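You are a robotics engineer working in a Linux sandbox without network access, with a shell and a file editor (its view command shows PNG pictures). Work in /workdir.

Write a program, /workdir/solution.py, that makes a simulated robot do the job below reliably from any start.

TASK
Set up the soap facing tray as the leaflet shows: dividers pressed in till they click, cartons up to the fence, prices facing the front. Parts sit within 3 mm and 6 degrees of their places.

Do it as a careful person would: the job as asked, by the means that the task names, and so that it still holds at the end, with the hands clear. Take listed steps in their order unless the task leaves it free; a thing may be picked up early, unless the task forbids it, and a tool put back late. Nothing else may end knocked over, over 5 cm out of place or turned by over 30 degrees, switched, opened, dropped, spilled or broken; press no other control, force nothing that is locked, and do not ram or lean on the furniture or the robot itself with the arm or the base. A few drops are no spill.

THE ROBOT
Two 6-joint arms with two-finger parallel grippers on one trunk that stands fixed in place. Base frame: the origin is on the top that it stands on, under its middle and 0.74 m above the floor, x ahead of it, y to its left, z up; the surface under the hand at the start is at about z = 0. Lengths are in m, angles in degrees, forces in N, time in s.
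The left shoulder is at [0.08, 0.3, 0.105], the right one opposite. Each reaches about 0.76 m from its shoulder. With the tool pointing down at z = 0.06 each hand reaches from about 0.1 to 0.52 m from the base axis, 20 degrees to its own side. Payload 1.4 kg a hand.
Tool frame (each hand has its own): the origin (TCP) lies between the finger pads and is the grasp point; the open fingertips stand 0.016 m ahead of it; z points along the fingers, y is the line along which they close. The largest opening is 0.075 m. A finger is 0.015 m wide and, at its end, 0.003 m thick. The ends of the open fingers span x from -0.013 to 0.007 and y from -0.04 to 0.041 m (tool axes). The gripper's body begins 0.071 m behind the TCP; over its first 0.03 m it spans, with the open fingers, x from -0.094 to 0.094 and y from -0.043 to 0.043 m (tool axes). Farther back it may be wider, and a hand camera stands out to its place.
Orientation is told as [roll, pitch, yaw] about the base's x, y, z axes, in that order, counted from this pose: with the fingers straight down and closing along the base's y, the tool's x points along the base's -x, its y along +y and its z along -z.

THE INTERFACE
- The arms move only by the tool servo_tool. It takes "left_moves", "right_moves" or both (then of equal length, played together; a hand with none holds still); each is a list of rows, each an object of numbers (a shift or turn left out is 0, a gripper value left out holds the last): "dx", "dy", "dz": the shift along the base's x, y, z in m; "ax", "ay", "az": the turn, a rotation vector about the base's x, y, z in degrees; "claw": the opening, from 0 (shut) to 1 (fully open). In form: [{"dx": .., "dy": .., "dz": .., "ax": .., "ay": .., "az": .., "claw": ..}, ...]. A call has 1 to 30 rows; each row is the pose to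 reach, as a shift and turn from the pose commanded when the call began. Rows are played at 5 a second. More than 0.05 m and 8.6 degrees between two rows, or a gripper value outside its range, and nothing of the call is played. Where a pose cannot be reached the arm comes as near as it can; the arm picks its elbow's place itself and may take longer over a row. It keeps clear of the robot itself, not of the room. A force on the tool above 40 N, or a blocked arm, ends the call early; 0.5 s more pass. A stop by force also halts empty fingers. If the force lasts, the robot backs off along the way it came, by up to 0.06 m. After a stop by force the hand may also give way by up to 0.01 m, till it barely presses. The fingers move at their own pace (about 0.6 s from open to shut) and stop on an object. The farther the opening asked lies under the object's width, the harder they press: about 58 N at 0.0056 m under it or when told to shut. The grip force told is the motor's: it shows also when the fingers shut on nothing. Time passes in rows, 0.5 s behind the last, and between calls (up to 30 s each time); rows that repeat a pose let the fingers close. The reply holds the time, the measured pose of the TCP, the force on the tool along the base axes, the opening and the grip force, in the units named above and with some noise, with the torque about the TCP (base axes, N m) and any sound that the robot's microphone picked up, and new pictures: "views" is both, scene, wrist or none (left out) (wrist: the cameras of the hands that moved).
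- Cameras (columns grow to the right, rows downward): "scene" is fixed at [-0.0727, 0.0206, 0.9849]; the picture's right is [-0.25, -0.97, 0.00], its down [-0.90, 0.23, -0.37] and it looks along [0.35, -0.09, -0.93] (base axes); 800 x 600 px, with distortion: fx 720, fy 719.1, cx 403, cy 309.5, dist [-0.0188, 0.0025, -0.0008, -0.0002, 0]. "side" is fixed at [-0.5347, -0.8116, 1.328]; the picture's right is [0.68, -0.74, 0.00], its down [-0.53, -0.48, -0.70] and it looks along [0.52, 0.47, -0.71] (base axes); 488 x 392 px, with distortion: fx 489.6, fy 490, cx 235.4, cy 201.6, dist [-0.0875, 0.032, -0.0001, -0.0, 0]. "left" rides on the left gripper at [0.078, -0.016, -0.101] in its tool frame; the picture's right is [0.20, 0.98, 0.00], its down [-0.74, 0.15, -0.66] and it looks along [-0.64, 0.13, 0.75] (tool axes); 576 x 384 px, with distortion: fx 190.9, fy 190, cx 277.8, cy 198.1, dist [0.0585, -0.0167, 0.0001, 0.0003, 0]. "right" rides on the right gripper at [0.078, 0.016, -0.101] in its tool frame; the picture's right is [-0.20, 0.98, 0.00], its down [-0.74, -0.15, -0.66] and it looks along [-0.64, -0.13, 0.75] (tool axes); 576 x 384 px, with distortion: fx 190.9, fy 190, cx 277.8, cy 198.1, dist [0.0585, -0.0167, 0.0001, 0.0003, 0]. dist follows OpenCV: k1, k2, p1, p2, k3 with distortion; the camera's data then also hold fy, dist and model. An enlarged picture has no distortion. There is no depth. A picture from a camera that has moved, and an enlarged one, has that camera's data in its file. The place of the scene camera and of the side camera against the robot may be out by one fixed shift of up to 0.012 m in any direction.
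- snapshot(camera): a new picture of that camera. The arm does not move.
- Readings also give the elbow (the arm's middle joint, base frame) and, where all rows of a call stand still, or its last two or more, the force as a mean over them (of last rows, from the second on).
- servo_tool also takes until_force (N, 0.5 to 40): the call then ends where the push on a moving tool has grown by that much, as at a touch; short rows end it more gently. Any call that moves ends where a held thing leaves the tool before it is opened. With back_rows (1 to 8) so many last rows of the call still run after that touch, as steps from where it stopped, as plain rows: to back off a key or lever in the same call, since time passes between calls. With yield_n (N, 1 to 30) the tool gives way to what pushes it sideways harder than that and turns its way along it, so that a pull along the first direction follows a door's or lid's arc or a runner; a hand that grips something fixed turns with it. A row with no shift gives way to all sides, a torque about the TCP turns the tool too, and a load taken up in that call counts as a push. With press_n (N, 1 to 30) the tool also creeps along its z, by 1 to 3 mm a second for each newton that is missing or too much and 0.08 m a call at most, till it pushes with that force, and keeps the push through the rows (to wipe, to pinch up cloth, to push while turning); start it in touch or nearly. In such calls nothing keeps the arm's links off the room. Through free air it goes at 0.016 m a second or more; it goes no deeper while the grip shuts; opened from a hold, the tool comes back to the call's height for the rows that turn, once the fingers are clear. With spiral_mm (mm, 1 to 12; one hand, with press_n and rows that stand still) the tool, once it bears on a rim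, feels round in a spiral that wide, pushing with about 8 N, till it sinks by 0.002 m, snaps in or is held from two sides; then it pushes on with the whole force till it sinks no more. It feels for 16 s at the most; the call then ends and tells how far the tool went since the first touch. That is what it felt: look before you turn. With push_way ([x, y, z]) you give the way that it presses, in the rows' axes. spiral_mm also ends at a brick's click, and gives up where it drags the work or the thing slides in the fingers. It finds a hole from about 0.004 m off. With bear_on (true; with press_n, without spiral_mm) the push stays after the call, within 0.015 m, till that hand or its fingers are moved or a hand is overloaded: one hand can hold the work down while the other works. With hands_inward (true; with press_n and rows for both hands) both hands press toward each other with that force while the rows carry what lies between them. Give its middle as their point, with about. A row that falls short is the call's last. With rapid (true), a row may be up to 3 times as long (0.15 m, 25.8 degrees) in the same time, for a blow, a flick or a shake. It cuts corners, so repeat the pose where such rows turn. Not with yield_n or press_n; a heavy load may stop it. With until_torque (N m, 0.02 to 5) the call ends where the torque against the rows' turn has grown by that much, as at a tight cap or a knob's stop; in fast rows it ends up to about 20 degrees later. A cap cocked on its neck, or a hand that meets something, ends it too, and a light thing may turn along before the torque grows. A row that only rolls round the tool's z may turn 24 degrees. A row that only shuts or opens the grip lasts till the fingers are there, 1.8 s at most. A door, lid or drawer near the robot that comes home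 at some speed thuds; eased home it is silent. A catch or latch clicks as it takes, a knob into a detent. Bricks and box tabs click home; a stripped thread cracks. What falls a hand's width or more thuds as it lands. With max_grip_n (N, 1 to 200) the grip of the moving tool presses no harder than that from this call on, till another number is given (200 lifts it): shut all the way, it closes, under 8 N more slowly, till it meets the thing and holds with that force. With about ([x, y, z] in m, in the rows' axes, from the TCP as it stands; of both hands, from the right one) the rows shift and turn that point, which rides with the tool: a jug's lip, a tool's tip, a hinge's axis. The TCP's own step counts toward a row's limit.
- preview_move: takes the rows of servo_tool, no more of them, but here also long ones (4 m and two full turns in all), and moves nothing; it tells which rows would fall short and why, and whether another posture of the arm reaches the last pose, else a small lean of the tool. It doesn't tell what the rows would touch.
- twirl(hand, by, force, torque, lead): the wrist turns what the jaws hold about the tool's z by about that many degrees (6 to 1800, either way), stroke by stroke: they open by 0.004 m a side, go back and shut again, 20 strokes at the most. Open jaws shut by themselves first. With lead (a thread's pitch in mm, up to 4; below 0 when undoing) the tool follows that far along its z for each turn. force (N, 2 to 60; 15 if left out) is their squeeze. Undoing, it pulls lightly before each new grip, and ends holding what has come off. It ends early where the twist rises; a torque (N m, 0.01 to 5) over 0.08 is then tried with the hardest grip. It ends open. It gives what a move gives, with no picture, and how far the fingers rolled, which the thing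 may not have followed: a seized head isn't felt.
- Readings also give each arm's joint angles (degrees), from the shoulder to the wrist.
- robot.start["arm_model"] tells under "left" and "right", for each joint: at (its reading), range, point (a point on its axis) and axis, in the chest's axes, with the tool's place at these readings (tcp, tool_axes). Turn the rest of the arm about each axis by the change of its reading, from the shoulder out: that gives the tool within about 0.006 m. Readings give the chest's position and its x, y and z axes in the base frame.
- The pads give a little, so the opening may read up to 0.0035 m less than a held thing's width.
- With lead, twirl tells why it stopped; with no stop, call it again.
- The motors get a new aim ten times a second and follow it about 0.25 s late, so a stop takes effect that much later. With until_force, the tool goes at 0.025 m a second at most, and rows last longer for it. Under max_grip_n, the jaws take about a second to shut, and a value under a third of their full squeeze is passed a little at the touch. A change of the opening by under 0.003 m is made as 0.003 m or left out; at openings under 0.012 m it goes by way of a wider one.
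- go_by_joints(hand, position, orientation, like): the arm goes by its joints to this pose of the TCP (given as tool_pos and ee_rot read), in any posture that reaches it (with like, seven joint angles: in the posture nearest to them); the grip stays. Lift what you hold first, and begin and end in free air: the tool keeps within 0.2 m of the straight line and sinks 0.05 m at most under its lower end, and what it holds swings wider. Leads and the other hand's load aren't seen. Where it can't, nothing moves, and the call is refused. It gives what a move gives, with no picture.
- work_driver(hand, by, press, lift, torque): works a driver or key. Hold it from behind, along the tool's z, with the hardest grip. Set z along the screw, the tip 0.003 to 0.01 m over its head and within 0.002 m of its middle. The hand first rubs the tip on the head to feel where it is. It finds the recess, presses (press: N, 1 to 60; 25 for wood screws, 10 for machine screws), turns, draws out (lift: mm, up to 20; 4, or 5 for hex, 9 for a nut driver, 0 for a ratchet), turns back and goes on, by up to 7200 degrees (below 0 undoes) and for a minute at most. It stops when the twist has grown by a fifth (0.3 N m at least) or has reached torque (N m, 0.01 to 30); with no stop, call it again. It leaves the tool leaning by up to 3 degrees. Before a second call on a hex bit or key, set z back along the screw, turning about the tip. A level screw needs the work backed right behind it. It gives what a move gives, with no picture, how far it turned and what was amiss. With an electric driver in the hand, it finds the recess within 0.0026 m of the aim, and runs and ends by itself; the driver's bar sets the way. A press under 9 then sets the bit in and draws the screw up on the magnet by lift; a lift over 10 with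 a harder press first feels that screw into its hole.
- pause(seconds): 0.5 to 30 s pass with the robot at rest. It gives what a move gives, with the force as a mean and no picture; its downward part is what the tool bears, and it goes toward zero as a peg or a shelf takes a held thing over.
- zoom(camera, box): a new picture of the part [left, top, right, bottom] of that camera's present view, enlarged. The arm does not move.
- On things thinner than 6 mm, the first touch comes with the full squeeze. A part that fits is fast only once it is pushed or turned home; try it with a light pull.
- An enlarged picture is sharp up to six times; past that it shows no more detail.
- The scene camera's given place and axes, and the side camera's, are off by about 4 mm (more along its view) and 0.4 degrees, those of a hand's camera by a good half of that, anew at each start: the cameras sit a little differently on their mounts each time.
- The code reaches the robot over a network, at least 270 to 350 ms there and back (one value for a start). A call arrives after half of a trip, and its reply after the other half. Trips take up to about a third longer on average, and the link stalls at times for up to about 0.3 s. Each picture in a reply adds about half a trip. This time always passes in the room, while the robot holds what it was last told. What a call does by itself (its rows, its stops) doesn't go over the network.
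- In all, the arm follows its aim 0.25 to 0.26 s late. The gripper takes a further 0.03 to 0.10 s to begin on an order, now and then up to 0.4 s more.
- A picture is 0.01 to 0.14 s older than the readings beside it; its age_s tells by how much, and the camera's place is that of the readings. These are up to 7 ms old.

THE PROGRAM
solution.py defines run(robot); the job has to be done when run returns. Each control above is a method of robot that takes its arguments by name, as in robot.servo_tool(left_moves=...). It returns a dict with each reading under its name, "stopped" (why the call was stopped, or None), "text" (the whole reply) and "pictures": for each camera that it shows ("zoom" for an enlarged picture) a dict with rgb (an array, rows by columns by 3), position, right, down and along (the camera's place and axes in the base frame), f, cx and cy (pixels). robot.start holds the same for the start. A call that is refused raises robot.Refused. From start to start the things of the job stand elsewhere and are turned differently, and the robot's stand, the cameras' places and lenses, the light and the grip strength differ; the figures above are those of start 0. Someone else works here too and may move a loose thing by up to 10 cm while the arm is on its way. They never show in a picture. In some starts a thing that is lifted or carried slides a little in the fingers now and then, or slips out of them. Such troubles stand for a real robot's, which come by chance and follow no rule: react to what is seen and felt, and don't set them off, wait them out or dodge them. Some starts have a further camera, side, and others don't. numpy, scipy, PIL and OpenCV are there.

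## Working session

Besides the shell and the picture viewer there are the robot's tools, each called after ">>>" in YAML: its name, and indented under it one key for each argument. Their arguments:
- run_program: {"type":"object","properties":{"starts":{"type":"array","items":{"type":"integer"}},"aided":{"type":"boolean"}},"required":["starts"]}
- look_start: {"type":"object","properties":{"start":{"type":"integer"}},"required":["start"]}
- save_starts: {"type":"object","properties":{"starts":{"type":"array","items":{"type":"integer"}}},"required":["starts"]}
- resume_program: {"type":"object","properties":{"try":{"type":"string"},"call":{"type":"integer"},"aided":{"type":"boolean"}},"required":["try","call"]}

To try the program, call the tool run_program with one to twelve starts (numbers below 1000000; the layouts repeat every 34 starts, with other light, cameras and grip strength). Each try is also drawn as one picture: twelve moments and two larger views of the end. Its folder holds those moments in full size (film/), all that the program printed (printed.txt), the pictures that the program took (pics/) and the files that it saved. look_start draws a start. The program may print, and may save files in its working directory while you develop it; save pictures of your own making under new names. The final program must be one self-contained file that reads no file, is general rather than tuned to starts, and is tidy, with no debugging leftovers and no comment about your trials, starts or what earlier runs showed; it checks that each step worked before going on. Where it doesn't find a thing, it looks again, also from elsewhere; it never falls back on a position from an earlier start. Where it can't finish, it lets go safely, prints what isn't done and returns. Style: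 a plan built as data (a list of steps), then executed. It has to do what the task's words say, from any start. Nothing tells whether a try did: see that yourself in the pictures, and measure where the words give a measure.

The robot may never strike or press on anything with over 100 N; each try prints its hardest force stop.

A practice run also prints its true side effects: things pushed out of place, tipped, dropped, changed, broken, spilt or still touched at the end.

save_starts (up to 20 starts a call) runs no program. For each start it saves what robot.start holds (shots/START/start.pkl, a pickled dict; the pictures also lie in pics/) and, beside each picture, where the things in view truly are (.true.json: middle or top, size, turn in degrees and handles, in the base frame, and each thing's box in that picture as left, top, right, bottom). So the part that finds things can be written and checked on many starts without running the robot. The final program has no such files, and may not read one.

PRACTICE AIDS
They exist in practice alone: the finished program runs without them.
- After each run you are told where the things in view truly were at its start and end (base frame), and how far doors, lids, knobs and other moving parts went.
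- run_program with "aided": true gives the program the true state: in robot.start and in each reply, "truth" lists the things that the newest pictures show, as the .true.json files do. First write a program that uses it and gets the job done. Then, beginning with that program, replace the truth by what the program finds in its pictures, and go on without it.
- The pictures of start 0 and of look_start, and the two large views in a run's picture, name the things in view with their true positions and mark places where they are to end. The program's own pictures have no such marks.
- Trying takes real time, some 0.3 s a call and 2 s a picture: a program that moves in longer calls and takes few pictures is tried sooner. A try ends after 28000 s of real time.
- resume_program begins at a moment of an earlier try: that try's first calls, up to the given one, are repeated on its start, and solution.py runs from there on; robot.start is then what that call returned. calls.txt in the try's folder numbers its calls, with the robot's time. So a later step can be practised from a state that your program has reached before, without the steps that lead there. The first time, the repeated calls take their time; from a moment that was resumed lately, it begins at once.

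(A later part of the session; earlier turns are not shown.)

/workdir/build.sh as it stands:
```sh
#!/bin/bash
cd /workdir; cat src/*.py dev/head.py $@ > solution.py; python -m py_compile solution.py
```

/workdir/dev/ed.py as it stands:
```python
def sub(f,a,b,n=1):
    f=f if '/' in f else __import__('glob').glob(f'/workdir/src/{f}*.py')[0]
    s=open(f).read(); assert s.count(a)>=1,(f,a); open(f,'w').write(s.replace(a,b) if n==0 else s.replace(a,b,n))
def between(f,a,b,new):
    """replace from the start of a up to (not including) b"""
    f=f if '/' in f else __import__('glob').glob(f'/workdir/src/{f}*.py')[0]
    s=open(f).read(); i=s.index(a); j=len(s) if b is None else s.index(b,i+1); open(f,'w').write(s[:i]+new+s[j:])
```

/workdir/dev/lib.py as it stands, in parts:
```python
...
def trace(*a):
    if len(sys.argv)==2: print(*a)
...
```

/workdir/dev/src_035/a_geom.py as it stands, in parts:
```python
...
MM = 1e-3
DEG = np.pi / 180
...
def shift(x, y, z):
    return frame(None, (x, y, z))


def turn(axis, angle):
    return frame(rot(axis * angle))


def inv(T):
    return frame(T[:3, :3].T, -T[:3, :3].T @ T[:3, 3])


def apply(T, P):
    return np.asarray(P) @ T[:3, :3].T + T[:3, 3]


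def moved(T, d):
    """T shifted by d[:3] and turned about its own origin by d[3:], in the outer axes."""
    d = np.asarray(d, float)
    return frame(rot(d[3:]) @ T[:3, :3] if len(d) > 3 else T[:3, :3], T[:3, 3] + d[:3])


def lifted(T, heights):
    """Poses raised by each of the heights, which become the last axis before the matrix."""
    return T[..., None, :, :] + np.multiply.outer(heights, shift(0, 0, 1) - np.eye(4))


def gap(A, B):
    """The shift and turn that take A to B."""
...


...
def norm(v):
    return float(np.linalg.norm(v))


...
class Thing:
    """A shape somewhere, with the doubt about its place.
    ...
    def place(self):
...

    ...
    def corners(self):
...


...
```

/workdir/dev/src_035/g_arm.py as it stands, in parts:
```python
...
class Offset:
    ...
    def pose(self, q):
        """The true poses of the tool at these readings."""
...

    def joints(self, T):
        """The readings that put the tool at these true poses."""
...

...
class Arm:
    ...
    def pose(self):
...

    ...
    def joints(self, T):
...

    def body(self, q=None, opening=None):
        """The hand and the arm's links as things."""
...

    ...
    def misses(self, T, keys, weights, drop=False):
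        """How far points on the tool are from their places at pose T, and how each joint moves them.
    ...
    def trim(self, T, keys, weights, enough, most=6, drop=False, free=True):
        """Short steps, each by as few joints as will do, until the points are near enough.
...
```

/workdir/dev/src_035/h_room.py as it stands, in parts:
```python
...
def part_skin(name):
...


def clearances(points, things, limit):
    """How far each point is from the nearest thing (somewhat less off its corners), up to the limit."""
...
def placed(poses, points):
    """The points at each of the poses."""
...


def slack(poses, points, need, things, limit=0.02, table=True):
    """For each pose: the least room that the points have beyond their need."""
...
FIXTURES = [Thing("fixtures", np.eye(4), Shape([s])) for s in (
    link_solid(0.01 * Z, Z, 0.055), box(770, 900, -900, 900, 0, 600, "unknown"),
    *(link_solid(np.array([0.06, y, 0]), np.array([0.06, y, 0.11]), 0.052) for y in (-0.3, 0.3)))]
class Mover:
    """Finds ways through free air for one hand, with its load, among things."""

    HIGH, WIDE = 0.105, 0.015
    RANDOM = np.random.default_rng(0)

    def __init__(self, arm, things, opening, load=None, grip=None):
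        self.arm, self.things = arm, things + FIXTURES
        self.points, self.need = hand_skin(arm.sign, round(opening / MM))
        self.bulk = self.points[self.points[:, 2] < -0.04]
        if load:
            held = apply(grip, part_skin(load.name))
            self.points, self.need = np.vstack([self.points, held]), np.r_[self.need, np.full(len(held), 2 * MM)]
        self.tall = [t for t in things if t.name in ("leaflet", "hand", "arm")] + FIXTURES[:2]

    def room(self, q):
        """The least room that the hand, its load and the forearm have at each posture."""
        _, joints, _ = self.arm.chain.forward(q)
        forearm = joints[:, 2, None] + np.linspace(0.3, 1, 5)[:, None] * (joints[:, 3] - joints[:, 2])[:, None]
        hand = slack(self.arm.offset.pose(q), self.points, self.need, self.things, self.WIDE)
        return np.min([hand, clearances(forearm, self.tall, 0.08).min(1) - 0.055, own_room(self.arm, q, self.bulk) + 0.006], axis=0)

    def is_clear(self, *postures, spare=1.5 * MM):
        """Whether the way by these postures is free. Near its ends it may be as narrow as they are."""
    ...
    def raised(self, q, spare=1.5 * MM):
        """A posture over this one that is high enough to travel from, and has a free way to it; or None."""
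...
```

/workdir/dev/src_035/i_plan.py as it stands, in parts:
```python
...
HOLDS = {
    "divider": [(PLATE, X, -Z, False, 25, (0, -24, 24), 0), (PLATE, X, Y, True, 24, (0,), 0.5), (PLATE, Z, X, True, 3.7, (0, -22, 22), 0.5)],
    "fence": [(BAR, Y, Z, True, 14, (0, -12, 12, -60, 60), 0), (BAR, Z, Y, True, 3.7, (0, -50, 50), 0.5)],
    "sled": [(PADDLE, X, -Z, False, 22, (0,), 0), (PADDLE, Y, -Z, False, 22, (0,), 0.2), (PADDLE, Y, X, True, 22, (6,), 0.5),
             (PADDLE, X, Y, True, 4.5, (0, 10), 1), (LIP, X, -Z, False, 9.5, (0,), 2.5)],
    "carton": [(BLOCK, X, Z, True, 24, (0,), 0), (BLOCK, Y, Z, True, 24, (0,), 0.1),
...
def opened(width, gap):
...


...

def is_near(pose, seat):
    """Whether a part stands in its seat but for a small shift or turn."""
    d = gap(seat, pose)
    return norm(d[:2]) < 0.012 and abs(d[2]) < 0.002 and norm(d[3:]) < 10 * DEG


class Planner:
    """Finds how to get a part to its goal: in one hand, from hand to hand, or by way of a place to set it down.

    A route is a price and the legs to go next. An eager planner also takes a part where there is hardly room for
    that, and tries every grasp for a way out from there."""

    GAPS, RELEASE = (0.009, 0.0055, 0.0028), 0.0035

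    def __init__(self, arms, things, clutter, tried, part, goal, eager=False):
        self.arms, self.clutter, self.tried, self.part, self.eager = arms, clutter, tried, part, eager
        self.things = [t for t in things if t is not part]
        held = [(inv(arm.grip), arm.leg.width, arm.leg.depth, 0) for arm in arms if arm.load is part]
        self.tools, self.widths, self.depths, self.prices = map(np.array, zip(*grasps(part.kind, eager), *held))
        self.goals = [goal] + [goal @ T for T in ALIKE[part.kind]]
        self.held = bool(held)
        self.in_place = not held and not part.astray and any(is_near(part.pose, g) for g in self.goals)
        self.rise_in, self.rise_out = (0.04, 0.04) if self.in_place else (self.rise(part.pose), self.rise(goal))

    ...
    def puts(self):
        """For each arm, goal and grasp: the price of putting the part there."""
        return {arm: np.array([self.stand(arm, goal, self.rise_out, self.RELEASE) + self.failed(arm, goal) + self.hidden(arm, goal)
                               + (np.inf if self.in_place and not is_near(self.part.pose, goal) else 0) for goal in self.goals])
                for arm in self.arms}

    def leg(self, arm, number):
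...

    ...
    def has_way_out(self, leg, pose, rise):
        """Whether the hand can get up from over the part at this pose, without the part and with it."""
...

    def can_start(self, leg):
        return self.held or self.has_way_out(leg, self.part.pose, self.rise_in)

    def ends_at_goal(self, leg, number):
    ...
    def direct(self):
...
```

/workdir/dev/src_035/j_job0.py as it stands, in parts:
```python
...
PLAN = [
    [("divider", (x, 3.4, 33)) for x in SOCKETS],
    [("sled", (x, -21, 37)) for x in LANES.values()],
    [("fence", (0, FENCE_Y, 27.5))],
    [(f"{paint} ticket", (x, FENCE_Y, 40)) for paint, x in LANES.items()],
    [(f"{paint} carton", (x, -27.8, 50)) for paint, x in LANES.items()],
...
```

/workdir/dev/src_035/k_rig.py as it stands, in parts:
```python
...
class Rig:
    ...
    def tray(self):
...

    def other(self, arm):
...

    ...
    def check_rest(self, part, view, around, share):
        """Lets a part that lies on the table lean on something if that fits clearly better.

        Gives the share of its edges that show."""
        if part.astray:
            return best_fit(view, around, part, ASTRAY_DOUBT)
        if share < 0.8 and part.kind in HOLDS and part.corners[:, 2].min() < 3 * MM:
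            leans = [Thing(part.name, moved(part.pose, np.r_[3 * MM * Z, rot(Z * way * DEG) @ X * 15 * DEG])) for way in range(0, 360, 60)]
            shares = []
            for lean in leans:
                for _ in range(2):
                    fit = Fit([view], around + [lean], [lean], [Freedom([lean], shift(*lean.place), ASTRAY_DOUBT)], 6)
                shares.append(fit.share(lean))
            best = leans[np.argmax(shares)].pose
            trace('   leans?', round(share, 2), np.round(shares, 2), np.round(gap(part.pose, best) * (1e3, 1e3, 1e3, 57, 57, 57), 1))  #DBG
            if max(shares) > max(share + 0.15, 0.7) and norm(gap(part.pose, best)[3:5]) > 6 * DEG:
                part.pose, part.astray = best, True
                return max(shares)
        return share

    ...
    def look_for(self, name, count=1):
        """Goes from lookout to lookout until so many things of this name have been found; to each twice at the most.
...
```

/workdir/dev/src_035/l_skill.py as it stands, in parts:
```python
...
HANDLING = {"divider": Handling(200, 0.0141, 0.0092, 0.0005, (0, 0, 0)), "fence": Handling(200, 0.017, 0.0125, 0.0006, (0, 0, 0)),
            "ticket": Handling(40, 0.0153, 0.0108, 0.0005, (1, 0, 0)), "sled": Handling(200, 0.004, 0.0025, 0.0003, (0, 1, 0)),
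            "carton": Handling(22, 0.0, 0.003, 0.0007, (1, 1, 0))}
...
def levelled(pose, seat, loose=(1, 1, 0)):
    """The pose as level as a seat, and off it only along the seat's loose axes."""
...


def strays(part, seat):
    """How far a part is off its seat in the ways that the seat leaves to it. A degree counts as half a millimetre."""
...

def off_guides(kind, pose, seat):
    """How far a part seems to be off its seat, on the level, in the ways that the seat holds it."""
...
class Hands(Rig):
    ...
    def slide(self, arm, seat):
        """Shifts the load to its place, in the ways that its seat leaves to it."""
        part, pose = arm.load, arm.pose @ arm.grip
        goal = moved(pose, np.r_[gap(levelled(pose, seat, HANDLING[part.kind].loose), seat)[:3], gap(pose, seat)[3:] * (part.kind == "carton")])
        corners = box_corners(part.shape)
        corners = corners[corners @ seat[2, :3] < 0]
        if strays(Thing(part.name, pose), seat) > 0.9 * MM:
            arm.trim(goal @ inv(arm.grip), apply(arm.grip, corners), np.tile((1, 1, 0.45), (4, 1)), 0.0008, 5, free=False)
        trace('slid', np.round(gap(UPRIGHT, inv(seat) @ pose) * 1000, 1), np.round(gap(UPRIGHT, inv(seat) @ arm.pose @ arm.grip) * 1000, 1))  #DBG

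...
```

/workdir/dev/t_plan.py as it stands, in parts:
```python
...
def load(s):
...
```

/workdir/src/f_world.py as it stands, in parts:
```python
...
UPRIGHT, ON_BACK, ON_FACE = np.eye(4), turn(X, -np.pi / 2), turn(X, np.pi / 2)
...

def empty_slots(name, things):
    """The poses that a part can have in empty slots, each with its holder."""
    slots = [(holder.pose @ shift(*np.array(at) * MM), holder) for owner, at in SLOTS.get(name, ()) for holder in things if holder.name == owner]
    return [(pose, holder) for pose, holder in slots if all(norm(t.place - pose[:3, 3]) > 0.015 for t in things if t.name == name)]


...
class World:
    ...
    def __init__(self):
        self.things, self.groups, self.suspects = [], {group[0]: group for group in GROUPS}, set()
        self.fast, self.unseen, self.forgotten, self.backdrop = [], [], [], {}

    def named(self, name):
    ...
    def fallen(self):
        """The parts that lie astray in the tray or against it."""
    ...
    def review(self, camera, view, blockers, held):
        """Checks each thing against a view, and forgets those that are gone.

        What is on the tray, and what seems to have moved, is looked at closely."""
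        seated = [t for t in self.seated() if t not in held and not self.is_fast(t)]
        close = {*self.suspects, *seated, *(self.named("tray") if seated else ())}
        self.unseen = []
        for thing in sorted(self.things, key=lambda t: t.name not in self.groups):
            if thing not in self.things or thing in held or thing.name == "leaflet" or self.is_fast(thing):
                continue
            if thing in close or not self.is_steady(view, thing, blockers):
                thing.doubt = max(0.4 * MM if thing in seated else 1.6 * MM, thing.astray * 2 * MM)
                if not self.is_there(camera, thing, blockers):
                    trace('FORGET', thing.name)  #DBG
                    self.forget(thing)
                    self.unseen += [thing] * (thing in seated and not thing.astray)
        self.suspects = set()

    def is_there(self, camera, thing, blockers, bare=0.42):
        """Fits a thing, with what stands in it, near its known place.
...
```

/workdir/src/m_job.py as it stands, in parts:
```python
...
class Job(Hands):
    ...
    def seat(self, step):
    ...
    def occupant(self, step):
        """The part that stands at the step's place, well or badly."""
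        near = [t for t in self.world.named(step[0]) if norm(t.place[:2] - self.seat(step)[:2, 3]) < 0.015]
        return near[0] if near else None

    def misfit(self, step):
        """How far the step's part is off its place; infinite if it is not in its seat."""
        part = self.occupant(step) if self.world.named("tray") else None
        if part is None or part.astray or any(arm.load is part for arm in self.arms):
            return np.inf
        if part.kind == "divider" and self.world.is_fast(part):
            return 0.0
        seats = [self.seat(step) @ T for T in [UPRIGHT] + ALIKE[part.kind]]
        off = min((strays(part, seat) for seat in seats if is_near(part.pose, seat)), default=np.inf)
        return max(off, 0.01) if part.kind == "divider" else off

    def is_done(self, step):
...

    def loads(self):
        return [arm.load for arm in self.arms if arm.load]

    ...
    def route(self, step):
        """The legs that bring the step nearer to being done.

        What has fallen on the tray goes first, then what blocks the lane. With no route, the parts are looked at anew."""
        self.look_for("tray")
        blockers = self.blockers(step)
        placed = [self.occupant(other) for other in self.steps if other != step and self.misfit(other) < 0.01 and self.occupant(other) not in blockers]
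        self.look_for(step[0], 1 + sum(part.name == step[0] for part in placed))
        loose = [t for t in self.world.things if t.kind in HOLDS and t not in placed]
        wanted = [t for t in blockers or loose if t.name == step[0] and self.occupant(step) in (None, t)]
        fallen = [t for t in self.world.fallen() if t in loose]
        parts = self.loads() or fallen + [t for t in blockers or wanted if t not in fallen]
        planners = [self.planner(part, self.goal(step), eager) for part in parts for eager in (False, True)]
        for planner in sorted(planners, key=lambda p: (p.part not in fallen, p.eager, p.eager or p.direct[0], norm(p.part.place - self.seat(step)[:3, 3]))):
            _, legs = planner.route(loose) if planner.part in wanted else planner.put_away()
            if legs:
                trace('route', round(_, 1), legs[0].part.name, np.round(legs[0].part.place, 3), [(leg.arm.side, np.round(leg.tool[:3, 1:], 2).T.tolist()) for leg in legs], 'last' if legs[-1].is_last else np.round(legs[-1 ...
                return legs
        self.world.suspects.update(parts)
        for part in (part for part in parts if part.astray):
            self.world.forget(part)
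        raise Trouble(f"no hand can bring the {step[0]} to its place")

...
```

View /tmp/v.png

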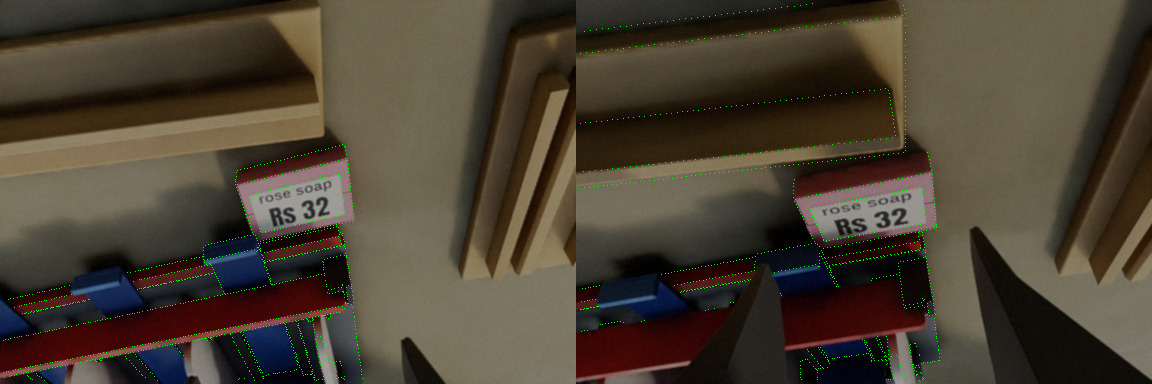

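```bash
cd /workdir; grep -nE "^\[(36[4-9]|40[8-9]|41[0-9]|42[0-9]|43[0-9])\]" runs/037_start199/trace.txt | cut -c1-250 | head -50; sed -n '364,373p' runs/037_start199/calls.txt | cut -c1-200; sed -n 1,140p src/c_fit.py | grep -n "class \|def " ; sed -n '/^class Fit/,/def share/p' src/c_fit.py | head -150
```

```text
361:[364] look r OK tra:0.70/347 sle:0.65/91 div:0.76/16 rai:0.42/312 tic:0.90/223 hand [-1.4  1.3 -0.8 -0.1 -0.1  0.3] part [ 0.4 -0.1 -0.2  0.  -0.  -0.1]  true [-106.1  -90.3    5. ] tilt 90 est-true [-0.1  1.5 -0.2]
362:[365]    trim False 1.48 [0.   0.   0.   0.   0.55 0.82] [ 62.38  38.23  73.73  56.29 103.35  54.58]
363:[366]    trim False 1.13 [0.   0.   0.   0.   0.33 0.  ] [ 62.54  38.24  73.62  56.41 104.02  55.48]
364:[367]    trim False 1.21 [ 0.    0.    0.   -0.31  0.   -0.24] [ 62.35  38.67  76.21  53.38 103.75  55.02]
365:[367] at grasp [0.5 0.9 1.1 4.3 4.8 5. ]
366:[368] closed 0.0473 0.048
403:[412]    seated tray 0.73 0.2 [ 0.1  0.  -0.9] 
404:[412]    end -1 0.86 -0.9 1818
405:[412]    end 1 0.93 0.0 1677
406:[412]    seated fence 0.92 0.2 [ 0.6 -0.8 -4.9]  true [  1.3 -50.2  29. ] tilt 1 est-true [-0.8  1.4 -1.5]
407:[412]    seated sled 0.74 0.2 [-0.1  0.   1.8]  true [  0.4 -22.1  37. ] tilt 0 est-true [0.  0.5 0. ]
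408:[412]    seated sled 0.39 0.2 [ 0.9  9.2 69.5]  true [-78.  -37.3  41. ] tilt 1 est-true [-1.3 16.7 -4. ]
409:[412]    inspect sled 0.72 0.2 [-13.    7.3  70.9]  true [-78.  -37.3  41. ] tilt 1 est-true [-0.4  2.7 -4. ]
410:[412]    seated pink ticket 0.96 0.2 [-0.   1.4  2.7]  true [-70. -51.  42.] tilt 1 est-true [-0.9  1.6 -2. ]
411:[412]    seated sled 0.68 0.2 [-0.1  0.2  4.2]  true [ 70.5 -22.3  37. ] tilt 0 est-true [-0.5  0.5  0. ]
412:[412] ===== ('sled', (-70, -21, 37)) 3 740
413:[412] route 0.7 sled [0.353 0.074 0.037] [('left', [[-1.0, -0.0, -0.0], [0.0, 0.17, -0.98], [0.0, 0.05, 0.02]])] last  
414:[415] look l OK tra:0.65/763 div:0.98/133 div:0.95/114 tic:0.59/112 sle:0.59/171 hand [-0.1 -0.   0.2  0.  -0.1  0.1] part [0.5 0.3 0.6 0.2 0.1 0. ]  true [-78.  -37.3  41. ] tilt 1 est-true [-0.7  3.2 -3.4]
415:[416] look l OK tra:0.65/754 div:0.98/132 div:0.95/114 tic:0.60/110 sle:0.66/168 hand [-0.   0.2  0.2  0.   0.   0. ] part [-0.1 -0.1  0.4  0.1  0.1  0.1]  true [-78.  -37.3  41. ] tilt 1 est-true [-0.6  3.2 -3. ]
416:[417]    trim False 3.1 [ 0.   -0.5   0.   -0.39  0.91  0.  ] [31.35 27.42 78.77 64.51 94.96 37.  ]
417:[418]    trim False 0.97 [ 0.   -0.34  0.    0.    0.    0.87] [31.18 27.14 78.94 64.09 95.59 36.86]
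418:[419]    trim False 1.0 [ 0.    0.    0.   -0.27  0.   -0.28] [31.03 27.56 83.66 58.98 94.95 36.93]
419:[419] at grasp [ 1.  -0.3 -0.5 -2.7  1.7 -0.2]
420:[420] closed 0.0444 0.042
421:[425]    slip? 0.78 [0.78] [-0.1  0.  -0.   0.2 -0.1 -0. ]
422:[425] look l FAILED div:0.12/92 div:0.17/96 tic:0.29/24 sle:0.05/196 tra:0.11/624 sle:0.78/200 hand [-0.2  2.9 -1.3  0.3  0.5  0.6] grip [-0.6 -2.  -1.1  0.6  0.3 -0.2]  true [-70.8 -34.9  98. ] tilt 6 est-true [-2.4  9.9 -0.5]
423:[426]    slip? 0.81 [0.79] [-0.   0.   0.5 -0.3 -0.2  0.1]
424:[426] look l FAILED div:0.25/111 div:0.21/90 tic:0.12/24 sle:0.08/187 tra:0.11/707 sle:0.81/189 hand [ 1.  -0.6  2.1 -0.4 -0.4  0.6] grip [-0.9 -2.  -0.9  0.4  0.4 -0.2]  true [-70.8 -34.9  98. ] tilt 6 est-true [ 1.4 11.4  2. ]
425:[426] TROUBLE the left camera does not show the sled and the tray as expected
426:[435]    inspect tray 0.06 0.2 [ 1.5  6.1 96.2] 
427:[435]    inspect tray 0.06 0.2 [ 1.9  6.1 99.1] 
428:[435] FORGET tray
429:[435]    review stand 0.28 228 [-0.9  0.4]
430:[436]    seated stand 0.19 0.2 [-2.9  0.2 12.9] 
431:[436]    inspect stand 0.2 0.2 [11.4  8.4  6.9] 
432:[436] FORGET stand
433:[437]    seated rack 0.73 0.2 [-6.6  0.9  0.2] 
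434:[438] tray [0.66 0.57]
435:[438] stand [0.58 0.57]
436:[438]    flips divider 0.02 [0.28 0.29] [0.3  0.29]
437:[438] slot rack 0.28 [-0.5 -2.  -0.9 33.9 -2.2 -2.9]
438:[438]    flips divider 0.02 [0.31 0.2 ] [0.33 0.2 ]
439:[438] slot rack 0.31 [ -0.3  -0.1  -0.1  41.6   2.8 -18.7]
440:[438]    flips divider 0.02 [0.58 0.53] [0.6  0.53]
441:[438] slot rack 0.58 [  1.1   0.4   0.5 -15.  -77.8 -17.5]
442:[438]    flips divider 0.02 [0.7  0.58] [0.72 0.58]
443:[438] slot rack 0.7 [-0.2  2.1  0.4  9.2 11.   1.4]
444:[439]    flips sled 0.02 [0.37] [0.39]
445:[439]    flips sled 0.02 [0.47] [0.49]
446:[439]    flips sled 0.02 [0.34] [0.36]
364 698.6 s zoom
365 700.9 s servo_tool
366 702.7 s servo_tool
367 704.5 s servo_tool
368 706.4 s servo_tool
369 708.8 s servo_tool
370 710.9 s servo_tool
371 714.8 s servo_tool
372 715.1 s zoom
373 722.5 s servo_tool
4:class View:
7:    def __init__(self, picture):
24:    def from_above(self):
33:    def project(self, P):
37:    def rays(self, uv):
41:    def at_height(self, uv, z):
45:    def inside(self, uv, margin=2):
48:    def colours(self, uv):
55:class Camera:
60:    def __init__(self, call, name, picture, locate):
64:    def view(self, picture):
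69:    def shot(self):
73:    def close_up(self, points, most=3.5, anew=False):
96:def cast(view, things, uv):
131:def expected_tone(paint, normal):
136:def agreement(change, way):
class Fit:
    """Moves the freedoms (inner ones first) until the chosen things' edges lie on those in the views.

    With hops, it searches that many times more, each time from near the best so far."""

    def __init__(self, views, things, chosen, freedoms, tries=0, pitch=4.0, reach=None, hops=0):
        self.views, self.things, self.chosen, self.freedoms = views, things, chosen, freedoms
        self.before = {member: member.pose for f in freedoms for member in f.members}
        self.rng = np.random.default_rng(0)
        self.found, self.count, self.score, self.cover = {}, {}, 0.0, np.eye(6 * len(freedoms))
        if not self.expect(pitch * 1.5):
            return
        reach = reach or int(np.clip(2.6 * np.percentile(np.linalg.norm(self.J, axis=1), 85) + 1, 4, 45))
        self.measure(reach)
        self.settle(self.search(tries, reach))
        best = self.score, self.value
        for _ in range(hops):
            self.place(best[1] + self.rng.normal(size=len(best[1])))
            if self.expect(pitch * 1.5):
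                self.measure(reach)
                self.settle(self.search(tries, reach))
                best = max(best, (self.score, self.value), key=lambda result: result[0])
            self.place(best[1])
        for last, r in enumerate((min(reach, 5), 3)):
            if not self.expect(pitch):
                return
            self.measure(r)
            self.settle(self.value, widths=(1.2, 0.8) if last else (2.0, 1.3, 1.0))
        self.judge()

    @property
    def value(self):
        return np.concatenate([f.value for f in self.freedoms])

    def expect(self, pitch):
        """Lists the edge points that should show; tells whether there are enough."""
        self.edges = [e for e in (Edges(v, self.things, self.chosen, pitch) for v in self.views) if len(e.P)]
        if sum(len(e.P) for e in self.edges) < 8:
            return False
        self.J = np.vstack([np.hstack([f.columns(e, self.things) for f in self.freedoms]) for e in self.edges])
        return True

    def measure(self, reach):
        """Finds the likeliest steps within so many pixels of each edge point."""
        profiles = [e.profile(reach + 1) for e in self.edges]
        match, slope = (np.vstack(v) for v in zip(*profiles))
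        self.trust = np.concatenate([e.trust for e in self.edges])
        self.who = np.concatenate([e.who for e in self.edges])
        self.firsts = np.flatnonzero(np.concatenate([e.first for e in self.edges]))
        self.firmness = np.concatenate([1 / (0.3 ** 2 + (0.15 * MM * e.view.f / e.z[e.first]) ** 2) for e in self.edges])
        size = np.concatenate([e.size for e in self.edges])
        mid = match[:, 1:-1]
        peak = (mid >= match[:, :-2]) & (mid > match[:, 2:])
        strength = mid / np.minimum(0.04 + 0.12 * size, 0.2)[:, None]
        standing = 0.5 + 0.5 * mid / (mid.max(1, keepdims=True) + 1e-6)
        self.weight = np.where(peak, strength ** 3 / (1 + strength ** 3), 0) * standing
        steep = (slope[:, 1:-1] > slope[:, :-2] * 0.7) & (slope[:, 1:-1] > slope[:, 2:] * 0.7)
        slope = np.where(steep, 1, 0)[..., None] * np.stack([slope[:, :-2], slope[:, 1:-1], slope[:, 2:]], -1)
        bend = np.maximum(2 * slope[..., 1] - slope[..., 0] - slope[..., 2], 1e-6)
        self.spot = np.arange(-reach, reach + 1) + np.clip(0.5 * (slope[..., 2] - slope[..., 0]) / bend, -0.9, 0.9)
        best = np.argsort(-self.weight, axis=1)[:, :max(3, reach // 3)]
        self.peaks = np.take_along_axis(self.spot, best, 1), np.take_along_axis(self.weight, best, 1)

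    def improve(self, value, start, width):
        """One step towards the edges that lie within about `width` pixels; gives the new value and its score.

        The points of one edge share an error, so a long edge counts for little more than a short one."""
        spot, weight = self.peaks
        off = spot - (self.J @ (value - start))[:, None]
        near = weight * np.exp(-0.5 * (off / width) ** 2)
        total = near.sum(1)
        gain = self.trust * total / (total + 0.15) / (1.2 * width) ** 2
        rows = np.c_[self.J, (near * off).sum(1) / (total + 1e-9)]
        sums = np.add.reduceat(rows * gain[:, None], self.firsts)
        shared = sums / (self.firmness + np.add.reduceat(gain, self.firsts))[:, None]
        normal = rows.T @ (rows * gain[:, None]) - sums.T @ shared
        self.cover = normal[:-1, :-1] + np.eye(len(value))
        step = np.linalg.solve(self.cover, normal[:-1, -1] - value)
        self.near = near.max(1)
        return value + step, float(self.trust @ self.near) - 1.0 * float(value @ value)

    def search(self, tries, reach):
        """Starts from several places within the spreads, and keeps the one that ends best."""
        start = self.value
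        seeds = [start]
        if tries:
            draws = self.rng.normal(size=(60 * tries, len(start)))
            rows = self.rng.permutation(len(self.J))[:300]
            blur = max(1.5, reach / 7)
            spot, weight = (v[rows] for v in self.peaks)
            grid = np.arange(-reach, reach + 1)
            table = (weight[..., None] * np.exp(-0.5 * ((spot[..., None] - grid) / blur) ** 2)).max(1)
            table = np.pad(table * self.trust[rows, None], ((0, 0), (1, 1)))
            cells = np.clip(np.rint(draws @ self.J[rows].T).astype(int) + reach + 1, 0, 2 * reach + 2)
            seeds += list(start + draws[np.argsort(-table[np.arange(len(rows)), cells].sum(1))[:tries]])
        results = []
        for k, value in enumerate(seeds):
            width = reach / 2.5 if k == 0 else max(2.5, reach / 5)
            while width > 1.3:
                value, score = self.improve(value, start, width)
                width *= 0.8
            for _ in range(2):
                value, score = self.improve(value, start, 1.3)
            results.append((score, k, value))
        if tries:
            value = start
            for width in (2.0, 1.6, 1.3, 1.3):
                value, score = self.improve(value, start, width)
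            results.append((score, -1, value))
        return max(results, key=lambda r: r[0])[2]

    def settle(self, value, widths=(1.3,)):
        start = self.value
        for width in widths:
            for _ in range(2):
                value, self.score = self.improve(value, start, width)
        self.place(value)

    def place(self, value):
        self.undo()
        for k, f in enumerate(self.freedoms):
            f.value = value[6 * k:6 * k + 6]
            for member in f.members:
                member.pose = f.motion() @ member.pose

    def undo(self):
        for member, pose in self.before.items():
            member.pose = pose

    def judge(self):
        for k in set(self.who):
            mine = self.who == k
            self.count[self.things[k]] = int(mine.sum())
            self.found[self.things[k]] = float(np.average(self.near[mine] > 0.2, weights=self.trust[mine]))

    def share(self, *things):
```

```bash
cd /workdir; cat dev/t_plan2.py; cat dev/t_195.py; grep -n "leaflet" runs/03[67]_start*/trace.txt | cut -c1-140; grep -n "def lifted" -A6 src/*.py
```

```text
from t_plan import *
if __name__=='__main__':
  for s in map(int,sys.argv[1:]):
    things,C,arms=load(s); tray=[t for t in things if t.name=='tray'][0]; done=[]; msg=''; t0=time.time(); seat=lambda at:tray.pose@shift(*np.array(at)*MM)
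    for stage in PLAN:
      for name,at in sorted(stage,key=lambda st:-np.mean([norm(t.place-seat(st[1])[:3,3]) for t in things if t.name==st[0]]) if len({x[0] for x in stage})==1 else 0):
        goal=seat(at); msg+=' '+name.split()[-1][0]+':'
        for k in range(5):
            free=[t for t in things if t.name==name and t not in done]; loose=[t for t in things if t.kind in HOLDS and t not in done]
            for P in sorted((Planner(arms,things,C,[],p,goal,e) for p in free for e in (False,True)),key=lambda P:(P.eager,P.eager or P.direct[0],norm(P.part.place-goal[:3,3]))):
                price,legs=P.route(loose)
                if legs: break
            if not legs: msg+='FAIL'; part=P.part; break
            part=legs[0].part
            msg+='EAGER'*P.eager+('('+part.kind+')')*(part is not P.part)+''.join(l.arm.side[0].upper() for l in legs)+f'{price:.1f}'*int(price>3)
            for l in legs: trace(name,l.arm.side,'w',l.width,'gap',l.gap,'rise',l.rise_in,l.rise_out,'tool z',np.round(l.tool[:3,2],2),'at',np.round(l.tool[:3,3]*1000),'to',np.round(l.to[:3,3],3),np.round((l.to@l.tool)[:3,2],2))
            part.pose=legs[-1].to
            if legs[-1].is_last: break
            msg+='>'+(legs[-1].holder.name+'>' if legs[-1].holder else '')
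        part.pose=goal; done.append(part)
    print(s,f'{time.time()-t0:.0f}s',msg,flush=True)
from fake import *
R=Replay('037_start195',286); J=offline('037_start195',287,robot=R)
v=J.scene.shot(); L=J.world.named('leaflet')[0]; print(L.place,heading(L.pose[:3,0])/DEG)
im=cv2.resize(v.rgb[...,::-1],None,fx=1.5,fy=1.5)
for s in L.shape.solids:
    uv=(v.project(apply(L.pose,s.corners))[0]*1.5).astype(int)
    for a in uv:
        for b in uv: cv2.line(im,tuple(a),tuple(b),(0,0,255),1)
v2=View(picture_of('037_start195',304)); im2=cv2.resize(v2.rgb[...,::-1],None,fx=1.5,fy=1.5)
cv2.imwrite('../v/b.png',np.vstack([im[:620,:1000],im2[:620,:1000]]))
runs/036_start177/trace.txt:3:[7] leaflet 0.63 [70. -0. 12.]
runs/036_start188/trace.txt:3:[7] leaflet 0.89 [100.  10.  11.]
runs/037_start177/trace.txt:3:[7] leaflet 0.63 [70.  1. 12.]
runs/037_start195/trace.txt:3:[7] leaflet 0.88 [74.  7. 57.]
runs/037_start196/trace.txt:3:[7] leaflet 0.82 [64. 17. 51.]
runs/037_start197/trace.txt:3:[7] leaflet 0.74 [106.   3.  19.]
runs/037_start198/trace.txt:3:[7] leaflet 0.83 [61. 13. 38.]
runs/037_start199/trace.txt:3:[7] leaflet 0.85 [84.  7. 33.]
runs/037_start200/trace.txt:3:[7] leaflet 0.84 [84.  2. 23.]
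runs/037_start207/trace.txt:3:[7] leaflet 0.87 [110.  20.  28.]
runs/037_start210/trace.txt:3:[7] leaflet 0.85 [69. 10. 45.]
runs/037_start211/trace.txt:3:[7] leaflet 0.86 [63.  7. 42.]
runs/037_start217/trace.txt:3:[7] leaflet 0.88 [133.  17.  27.]
runs/037_start222/trace.txt:3:[7] leaflet 0.84 [73. 10. 15.]
src/a_geom.py:69:def lifted(T, heights):
src/a_geom.py-70-    """Poses raised by each of the heights, which become the last axis before the matrix."""
src/a_geom.py-71-    return T[..., None, :, :] + np.multiply.outer(heights, shift(0, 0, 1) - np.eye(4))
src/a_geom.py-72-
src/a_geom.py-73-
src/a_geom.py-74-def gap(A, B):
src/a_geom.py-75-    """The shift and turn that take A to B."""
```

```bash
cd /workdir; cp -r src dev/src_037; cat > dev/e18a.py <<'EOF'
from ed import *
# leaflet halo
sub('h_room','''    HIGH, WIDE = 0.105, 0.015
''','''    HIGH, WIDE, BERTH = 0.105, 0.015, 0.016
''')
sub('h_room','''        self.tall = [t for t in things if t.name in ("leaflet", "hand", "arm")] + FIXTURES[:2]

    def room(self, q):
        """The least room that the hand, its load and the forearm have at each posture."""
''','''        self.vague = [t for t in things if t.name == "leaflet"]
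        self.tall = self.vague + [t for t in things if t.name in ("hand", "arm")] + FIXTURES[:2]

    def room(self, q):
        """The least room that the hand, its load and the forearm have at each posture.

        The leaflet's place is known less well than others, so it is given a wider berth."""
''')
sub('h_room','''        hand = slack(self.arm.offset.pose(q), self.points, self.need, self.things, self.WIDE)
''','''        tool = self.arm.offset.pose(q)
        hand = np.minimum(slack(tool, self.points, self.need, self.things, self.WIDE),
                          slack(tool, self.points, self.need + self.BERTH, self.vague, self.WIDE, False))
''')
# sled under the fence
sub('i_plan','''def is_near(pose, seat):
    """Whether a part stands in its seat but for a small shift or turn."""
    d = gap(seat, pose)
    return norm(d[:2]) < 0.012 and abs(d[2]) < 0.002 and norm(d[3:]) < 10 * DEG
''','''def is_near(part, seat):
    """Whether a part stands in its seat but for a small shift or turn. A sled may be anywhere along its lane."""
    d = gap(UPRIGHT, inv(seat) @ part.pose)
    along, up = (0.25, 0.3) if part.kind == "sled" else (1, 1)
    return norm(d[:2] * (1, along)) < 0.012 and abs(d[2]) * up < 0.002 and norm(d[3:]) < 10 * DEG


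def is_pinned(part, things):
    """Whether this is a sled that the fence lies across."""
    spots = [apply(inv(part.pose), t.place) for t in things if t.kind == "fence" and part.kind == "sled"]
    return any(abs(x) < 0.12 and abs(y) < 0.057 and abs(z) < 0.02 and z > -0.017 for x, y, z in spots)
''')
sub('i_plan','''        self.held = bool(held)
        self.in_place = not held and not part.astray and any(is_near(part.pose, g) for g in self.goals)
''','''        self.held, self.pinned = bool(held), not held and is_pinned(part, things)
        self.in_place = not held and (self.pinned or not part.astray) and any(is_near(part, g) for g in self.goals)
''')
sub('i_plan','''not is_near(self.part.pose, goal) else 0)''','''not is_near(self.part, goal) else 0)''')
sub('i_plan','''        return self.held or self.has_way_out(leg, self.part.pose, self.rise_in)
''','''        return self.held or (self.in_place or not self.pinned) and self.has_way_out(leg, self.part.pose, self.rise_in)
''')
sub('m_job','''        near = [t for t in self.world.named(step[0]) if norm(t.place[:2] - self.seat(step)[:2, 3]) < 0.015]
''','''        seat = self.seat(step)
        near = [t for t in self.world.named(step[0]) if norm(t.place[:2] - seat[:2, 3]) < 0.015 or is_near(t, seat)]
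''')
sub('m_job','''if is_near(part.pose, seat)), default=np.inf)
        return max(off, 0.01) if part.kind == "divider" else off
''','''if is_near(part, seat)), default=np.inf)
        is_loose = part.kind == "divider" or part.kind == "sled" and off_guides("sled", part.pose, seats[0]) > 3.5 * MM
        return max(off, 0.01) if is_loose else off
''')
EOF
cd dev; python e18a.py; cd ..; grep -n "is_near" src/*.py; sed -n 66,90p src/a_geom.py; sed -n '/def trim/,/^    def /p' src/g_arm.py; sed -n '/def drop/,/^    def /p' src/g_arm.py;  sed -n '/def relax/,/^    def /p' src/g_arm.py
```

```text
src/i_plan.py:67:def is_near(part, seat):
src/i_plan.py:95:        self.in_place = not held and (self.pinned or not part.astray) and any(is_near(part, g) for g in self.goals)
src/i_plan.py:161:                               + (np.inf if self.in_place and not is_near(self.part, goal) else 0) for goal in self.goals])
src/m_job.py:19:        near = [t for t in self.world.named(step[0]) if norm(t.place[:2] - seat[:2, 3]) < 0.015 or is_near(t, seat)]
src/m_job.py:30:        off = min((strays(part, seat) for seat in seats if is_near(part, seat)), default=np.inf)
    return frame(rot(d[3:]) @ T[:3, :3] if len(d) > 3 else T[:3, :3], T[:3, 3] + d[:3])


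def lifted(T, heights):
    """Poses raised by each of the heights, which become the last axis before the matrix."""
    return T[..., None, :, :] + np.multiply.outer(heights, shift(0, 0, 1) - np.eye(4))


def gap(A, B):
    """The shift and turn that take A to B."""
    return np.r_[B[:3, 3] - A[:3, 3], rotvec(B[:3, :3] @ A[:3, :3].T)]


def heading(v):
    return np.arctan2(v[1], v[0])


def wrap(a):
    return (a + np.pi) % (2 * np.pi) - np.pi


def norm(v):
    return float(np.linalg.norm(v))


    def trim(self, T, keys, weights, enough, most=6, drop=False, free=True):
        """Short steps, each by as few joints as will do, until the points are near enough.

        Before a drop, only the joints that move finely are used. In touch, a joint that stays behind is sent
        farther."""
        lag = np.zeros(6)
        for count in range(most + 1):
            miss, A = self.misses(T, keys, weights, drop)
            plans = []
            for used in self.CHOICES[~self.CHOICES[:, 1:3].any(1)] if drop else self.CHOICES:
                B = A * used
                step = np.linalg.solve(B.T @ B + 3e-5 * np.eye(6), B.T @ miss)
                plans.append((norm(miss - B @ step) ** 2 + norm(B * self.SCATTER * (0.5 if drop else 1)) ** 2, len(plans), step))
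            _, choice, step = min(plans)
            trace('   trim', drop, round(np.abs(miss).max() * 1000, 2), np.round(step / DEG, 2), np.round(self.q / DEG, 2))  #DBG
            if not choice or np.abs(miss).max() < enough or count == most:
                return
            goal, lag = self.q + step, lag * (lag * step > 0)
            self.follow([goal + lag], 0.004, free)
            lag = np.clip(lag + 0.6 * (goal - self.q), -DEG, DEG) * (step != 0) * (not free)

    def dropped(self, q, height):
    def dropped(self, q, height):
        """The posture with the tool lower by the shoulder alone, which is the way that strays least from what is
        foreseen."""
        return q - np.eye(6)[1] * height / self.chain.jacobian(q)[2, 1]

    def drop(self, height):
    def relax(self):
        """Takes the push off every joint."""
        for _ in range(3):
            goal = self.q + self.lead(np.zeros(6))
            far = np.abs(goal - self.aim).max() > 1.5 * DEG
            self.play(np.linspace(self.aim, goal, 2 + 2 * far)[1:])
            if not far:
                break

    def set_fingers(self, opening, **options):
```

```bash
cd /workdir; cat > dev/e18b.py <<'EOF'
from ed import *
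between('i_plan','''    spots = [apply(inv(part.pose), t.place) for t in things''','''class Planner:''','''    bars = [inv(part.pose) @ t.pose for t in things if t.kind == "fence" and part.kind == "sled"]
    spots = [apply(bar, X * along) for bar in bars for along in np.linspace(-0.12, 0.12, 13)]
    return any(abs(x) < 0.013 and abs(y) < 0.055 and -0.024 < z < 0 for x, y, z in spots)


''')
sub('f_world','''def empty_slots(name, things):''','''def is_on_table(thing):
    """Whether this is a part that lies on the table itself."""
    return thing.kind in HOLDS and thing.corners[:, 2].min() < 3 * MM


def empty_slots(name, things):''')
sub('k_rig','''if share < 0.8 and part.kind in HOLDS and part.corners[:, 2].min() < 3 * MM:''','''if share < 0.8 and is_on_table(part):''')
sub('f_world','''        self.fast, self.unseen, self.forgotten, self.backdrop = [], [], [], {}
''','''        self.fast, self.unseen, self.forgotten, self.backdrop, self.misses = [], [], [], {}, Counter()
''')
sub('f_world','''        What is on the tray, and what seems to have moved, is looked at closely."""
''','''        What is on the tray, and what seems to have moved, is looked at closely. A part on the table that the hands
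        have missed twice is searched for anew."""
        self.misses.update(self.suspects)
''')
sub('f_world','''                if not self.is_there(camera, thing, blockers):
                    trace('FORGET\'''','''                if self.misses[thing] > 1 and is_on_table(thing) or not self.is_there(camera, thing, blockers):
                    trace('FORGET\'''')
sub('l_skill','''        """Shifts the load to its place, in the ways that its seat leaves to it."""
        part, pose = arm.load, arm.pose @ arm.grip
        goal = moved(pose, np.r_[gap(levelled(pose, seat, HANDLING[part.kind].loose), seat)[:3], gap(pose, seat)[3:] * (part.kind == "carton")])
''','''        """Shifts the load to its place, in the ways that its seat leaves to it. A sled on its guides is free in all."""
        part, pose = arm.load, arm.pose @ arm.grip
        is_out = arm.leg.in_place and part.kind == "sled" and off_guides("sled", pose, seat) > 2.6 * MM
        loose = (1, 1, 0) if is_out else HANDLING[part.kind].loose
        goal = moved(pose, np.r_[gap(levelled(pose, seat, loose), seat)[:3], gap(pose, seat)[3:] * all(loose[:2])])
''')
sub('l_skill','''        if strays(Thing(part.name, pose), seat) > 0.9 * MM:
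            arm.trim(goal''','''        if is_out or strays(Thing(part.name, pose), seat) > 0.9 * MM:
            arm.trim(goal''')
sub('m_job','''    def loads(self):''','''    def is_underfoot(self, part, step):
        """Whether a part lies on the table so near the step's place that it could not be lifted past what goes there."""
        way = placed(lifted(part.pose, np.arange(0, 0.03, 0.005)), part_skin(part.name))
        return is_on_table(part) and clearances(way, [Thing(step[0], self.seat(step))], 0.01).min() < 5 * MM

    def loads(self):''')
sub('m_job','''        What has fallen on the tray goes first, then what blocks the lane. With no route, the parts are looked at anew."""''',
'''        What has fallen on the tray or lies underfoot goes first, then what blocks the lane. With no route, the parts
        are looked at anew."""''')
between('m_job','''        placed = [self.occupant(other)''','''        planners = [self.planner''','''        settled = [self.occupant(other) for other in self.steps if other != step and self.misfit(other) < 0.01 and self.occupant(other) not in blockers]
        self.look_for(step[0], 1 + sum(part.name == step[0] for part in settled))
        loose = [t for t in self.world.things if t.kind in HOLDS and t not in settled]
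        wanted = [t for t in blockers or loose if t.name == step[0] and self.occupant(step) in (None, t)]
        urgent = [t for t in loose if t in self.world.fallen() or self.is_underfoot(t, step)]
        parts = self.loads() or urgent + [t for t in blockers or wanted if t not in urgent]
''')
sub('m_job','(p.part not in fallen, p.eager','(p.part not in urgent, p.eager')
EOF
cd dev; python e18b.py; cd ..; ./build.sh; cat dev/t_plan.py | head -40
cat > dev/t_under.py <<'EOF'
from t_plan import *
for s in range(34):
    things,C,arms=load(s); tray=[t for t in things if t.name=='tray'][0]; out=[]
    for name,at in PLAN[1]:
        S=Thing(name,tray.pose@shift(*np.array(at)*MM))
        for t in things:
            if is_on_table(t):
                c=clearances(placed(lifted(t.pose,np.arange(0,0.03,0.005)),part_skin(t.name)),[S],0.03).min()
                if c<0.02: out.append((t.name,at[0],round(c*1000,1)))
    print(s,out,[t.name for t in things if is_pinned(t,things)])
EOF
cd dev; OMP_NUM_THREADS=1 python t_under.py 2>&1 | grep -v "\[\] \[\]"
```

```text
from lib import *
import os
def park(a): return a.chain.solve(shift(.06,.3*a.sign,0)@turn(Z,105*DEG*a.sign)@frame(rot(Y*-30*DEG)@TOOL_DOWN,[.25,0,.25]))
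def load(s):
    L,cl=pickle.load(open(f'/workdir/parked/w{s}.pkl','rb')); things=[Thing(n,p) for n,p in L]; C=Clutter()
    if cl: C.__dict__.update(cl)
    arms=[Arm(None,start(s),h) for h in('left','right')]; rng=np.random.default_rng(int(os.environ.get('SEED',0))*100+s)
    for a in arms:
        a.q=park(a)
        if 'SEED' in os.environ: a.offset.state[:10]=rng.normal(size=10)*Offset.SPREAD[:10]
    return things,C,arms
if __name__=='__main__':
  for s in map(int,sys.argv[1:]):
    things,C,arms=load(s); tray=[t for t in things if t.name=='tray'][0]; done=[]; msg=''; t0=time.time(); seat=lambda at:tray.pose@shift(*np.array(at)*MM)
    for stage in PLAN:
      for name,at in sorted(stage,key=lambda st:-np.mean([norm(t.place-seat(st[1])[:3,3]) for t in things if t.name==st[0]]) if len({x[0] for x in stage})==1 else 0):
        goal=seat(at); msg+=' '+name.split()[-1][0]+':'
        for k in range(5):
            free=[t for t in things if t.name==name and t not in done]; loose=[t for t in things if t.kind in HOLDS and t not in done]
            for P in sorted((Planner(arms,things,C,[],p,goal) for p in free),key=lambda P:(P.direct[0],norm(P.part.place-goal[:3,3]))):
                price,legs=P.route(loose)
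                if legs: break
            if not legs: msg+='FAIL'; part=P.part; break
            part=legs[0].part
            msg+=('('+part.kind+')')*(part is not P.part)+''.join(l.arm.side[0].upper() for l in legs)+f'{price:.1f}'*int(price>3)
            for l in legs: trace(name,l.arm.side,'w',l.width,'gap',l.gap,'rise',l.rise_in,l.rise_out,'tool z',np.round(l.tool[:3,2],2),'at',np.round(l.tool[:3,3]*1000),'to',np.round(l.to[:3,3],3),np.round((l.to@l.tool)[:3,2],2))
            part.pose=legs[-1].to
            if legs[-1].is_last: break
            msg+='>'+(legs[-1].holder.name+'>' if legs[-1].holder else '')
        part.pose=goal; done.append(part)
    print(s,f'{time.time()-t0:.0f}s',msg,flush=True)
3 [('pink ticket', -70, np.float64(16.4)), ('pink ticket', 0, np.float64(19.3))] []
24 [('pink ticket', -70, np.float64(16.4))] []
25 [('pink ticket', 70, np.float64(14.2))] []
29 [('pink ticket', -70, np.float64(-0.2))] []
```

```bash
cd /workdir/dev; cat > t_plan3.py <<'EOF'
from t_plan import *
def ways(arms,things,leg,prev):
    arm,part=leg.arm,leg.part; other=[a for a in arms if a is not arm][0]; th=things+other.body(); out=''
    try:
        m=Mover(arm,th,opened(leg.width,leg.gap)); hover=max(leg.rise_in,leg.depth+0.01)
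        q0=arm.joints(moved(part.pose@leg.tool,Z*hover))[0]; q1=m.raised(q0,spare=3.5*MM)
        if q1 is None: return '!over'
        out+='v'*(len(m.way(m.raised(arm.q,spare=3.5*MM),q1))-1)
        if not m.is_clear(q1,q0,spare=4*MM): return '!down'
        m=Mover(arm,[t for t in th if t is not part],leg.width,part,inv(leg.tool))
        q1=m.raised(arm.joints(moved(part.pose@leg.tool,Z*leg.rise_in))[0],spare=3.5*MM)
        if q1 is None: return '!up'
        q2=m.raised(arm.joints(moved(leg.to@leg.tool,Z*(leg.rise_out or 0)))[0],spare=3.5*MM) if leg.rise_out else arm.joints(leg.to@leg.tool)[0]
        if q2 is None: return '!over2'
        out+='w'*(len(m.way(q1,q2))-1)
    except Trouble as e: return '!'+str(e)
    return out
for s in map(int,sys.argv[1:]):
    things,C,arms=load(s); tray=[t for t in things if t.name=='tray'][0]; done=[]; msg=''; t0=time.time(); seat=lambda at:tray.pose@shift(*np.array(at)*MM)
    L=[t for t in things if t.name=='leaflet']
    near={t.name for t in things if t.kind in HOLDS and clearances(apply(t.pose,part_skin(t.name)),L,0.2).min()<0.075}
    for stage in PLAN:
      for name,at in sorted(stage,key=lambda st:-np.mean([norm(t.place-seat(st[1])[:3,3]) for t in things if t.name==st[0]]) if len({x[0] for x in stage})==1 else 0):
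        goal=seat(at); free=[t for t in things if t.name==name and t not in done]; part=free[0]
        if name in near: msg+=' '+name.split()[-1][0]+':'
        for k in range(5 if name in near else 0):
            free=[t for t in things if t.name==name and t not in done]; loose=[t for t in things if t.kind in HOLDS and t not in done]
            for P in sorted((Planner(arms,things,C,[],p,goal,e) for p in free for e in (False,True)),key=lambda P:(P.eager,P.eager or P.direct[0],norm(P.part.place-goal[:3,3]))):
                price,legs=P.route(loose)
                if legs: break
            if not legs: msg+='FAIL'; part=P.part; break
            part=legs[0].part
            msg+='EAGER'*P.eager+('('+part.kind+')')*(part is not P.part)+''.join(l.arm.side[0].upper() for l in legs)+f'{price:.1f}'*int(price>3)+ways(arms,things,legs[0],None)
            part.pose=legs[-1].to
            if legs[-1].is_last: break
            msg+='>'+(legs[-1].holder.name+'>' if legs[-1].holder else '')
        part.pose=goal; done.append(part)
    print(s,f'{time.time()-t0:.0f}s',msg,flush=True)
EOF
export OMP_NUM_THREADS=1; SEED=1 timeout 500 python t_plan3.py $(seq 0 33)
```

```text
0 2s  s:L s:L s:L f:R
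1 2s  s:L s:L s:L f:R
2 7s  s:L s:Lww s:L f:L c:L c:R c:R3.5>L c:R>L
3 4s  s:L s:L s:Lw f:L c:R c:R>L
4 2s  s:L s:L s:L f:R
5 9s  s:L s:L s:L7.0w>L f:L c:L c:R c:R3.0>L c:R
6 5s  s:L s:L s:L f:L t:RL4.2 c:L c:R>L
7 3s  s:R s:R s:L>R f:R
8 2s  s:L s:L s:L f:L
9 2s  s:L s:L s:L f:R c:R c:R
10 1s  s:L s:L s:L f:R
11 3s  s:L s:L s:L f:L c:L c:R>L
12 2s  s:L s:L s:L f:R
13 3s  s:L s:L s:L f:L c:R c:R c:R c:R
14 5s  s:L s:L s:L f:R t:RL4.9 c:L c:R>L
15 3s  s:L s:L s:L f:L c:R c:R c:L c:R
16 1s  s:L s:L s:L f:L
17 2s  s:L s:L s:L f:R c:R c:R
18 1s  s:L s:L s:L f:L
19 3s  s:L s:L s:L f:L c:R c:R>L
20 3s  s:L s:L s:L3.3ww f:R c:L c:R
21 2s  s:L s:L s:L f:L c:R c:R
numpy/_core/fromnumeric.py:3860: RuntimeWarning: Mean of empty slice.
  return _methods._mean(a, axis=axis, dtype=dtype,
numpy/_core/_methods.py:144: RuntimeWarning: invalid value encountered in scalar divide
  ret = ret.dtype.type(ret / rcount)
Traceback (most recent call last):
  File "/workdir/dev/t_plan3.py", line 24, in <module>
    goal=seat(at); free=[t for t in things if t.name==name and t not in done]; part=free[0]
                                                                                    ~~~~^^^
IndexError: list index out of range
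```

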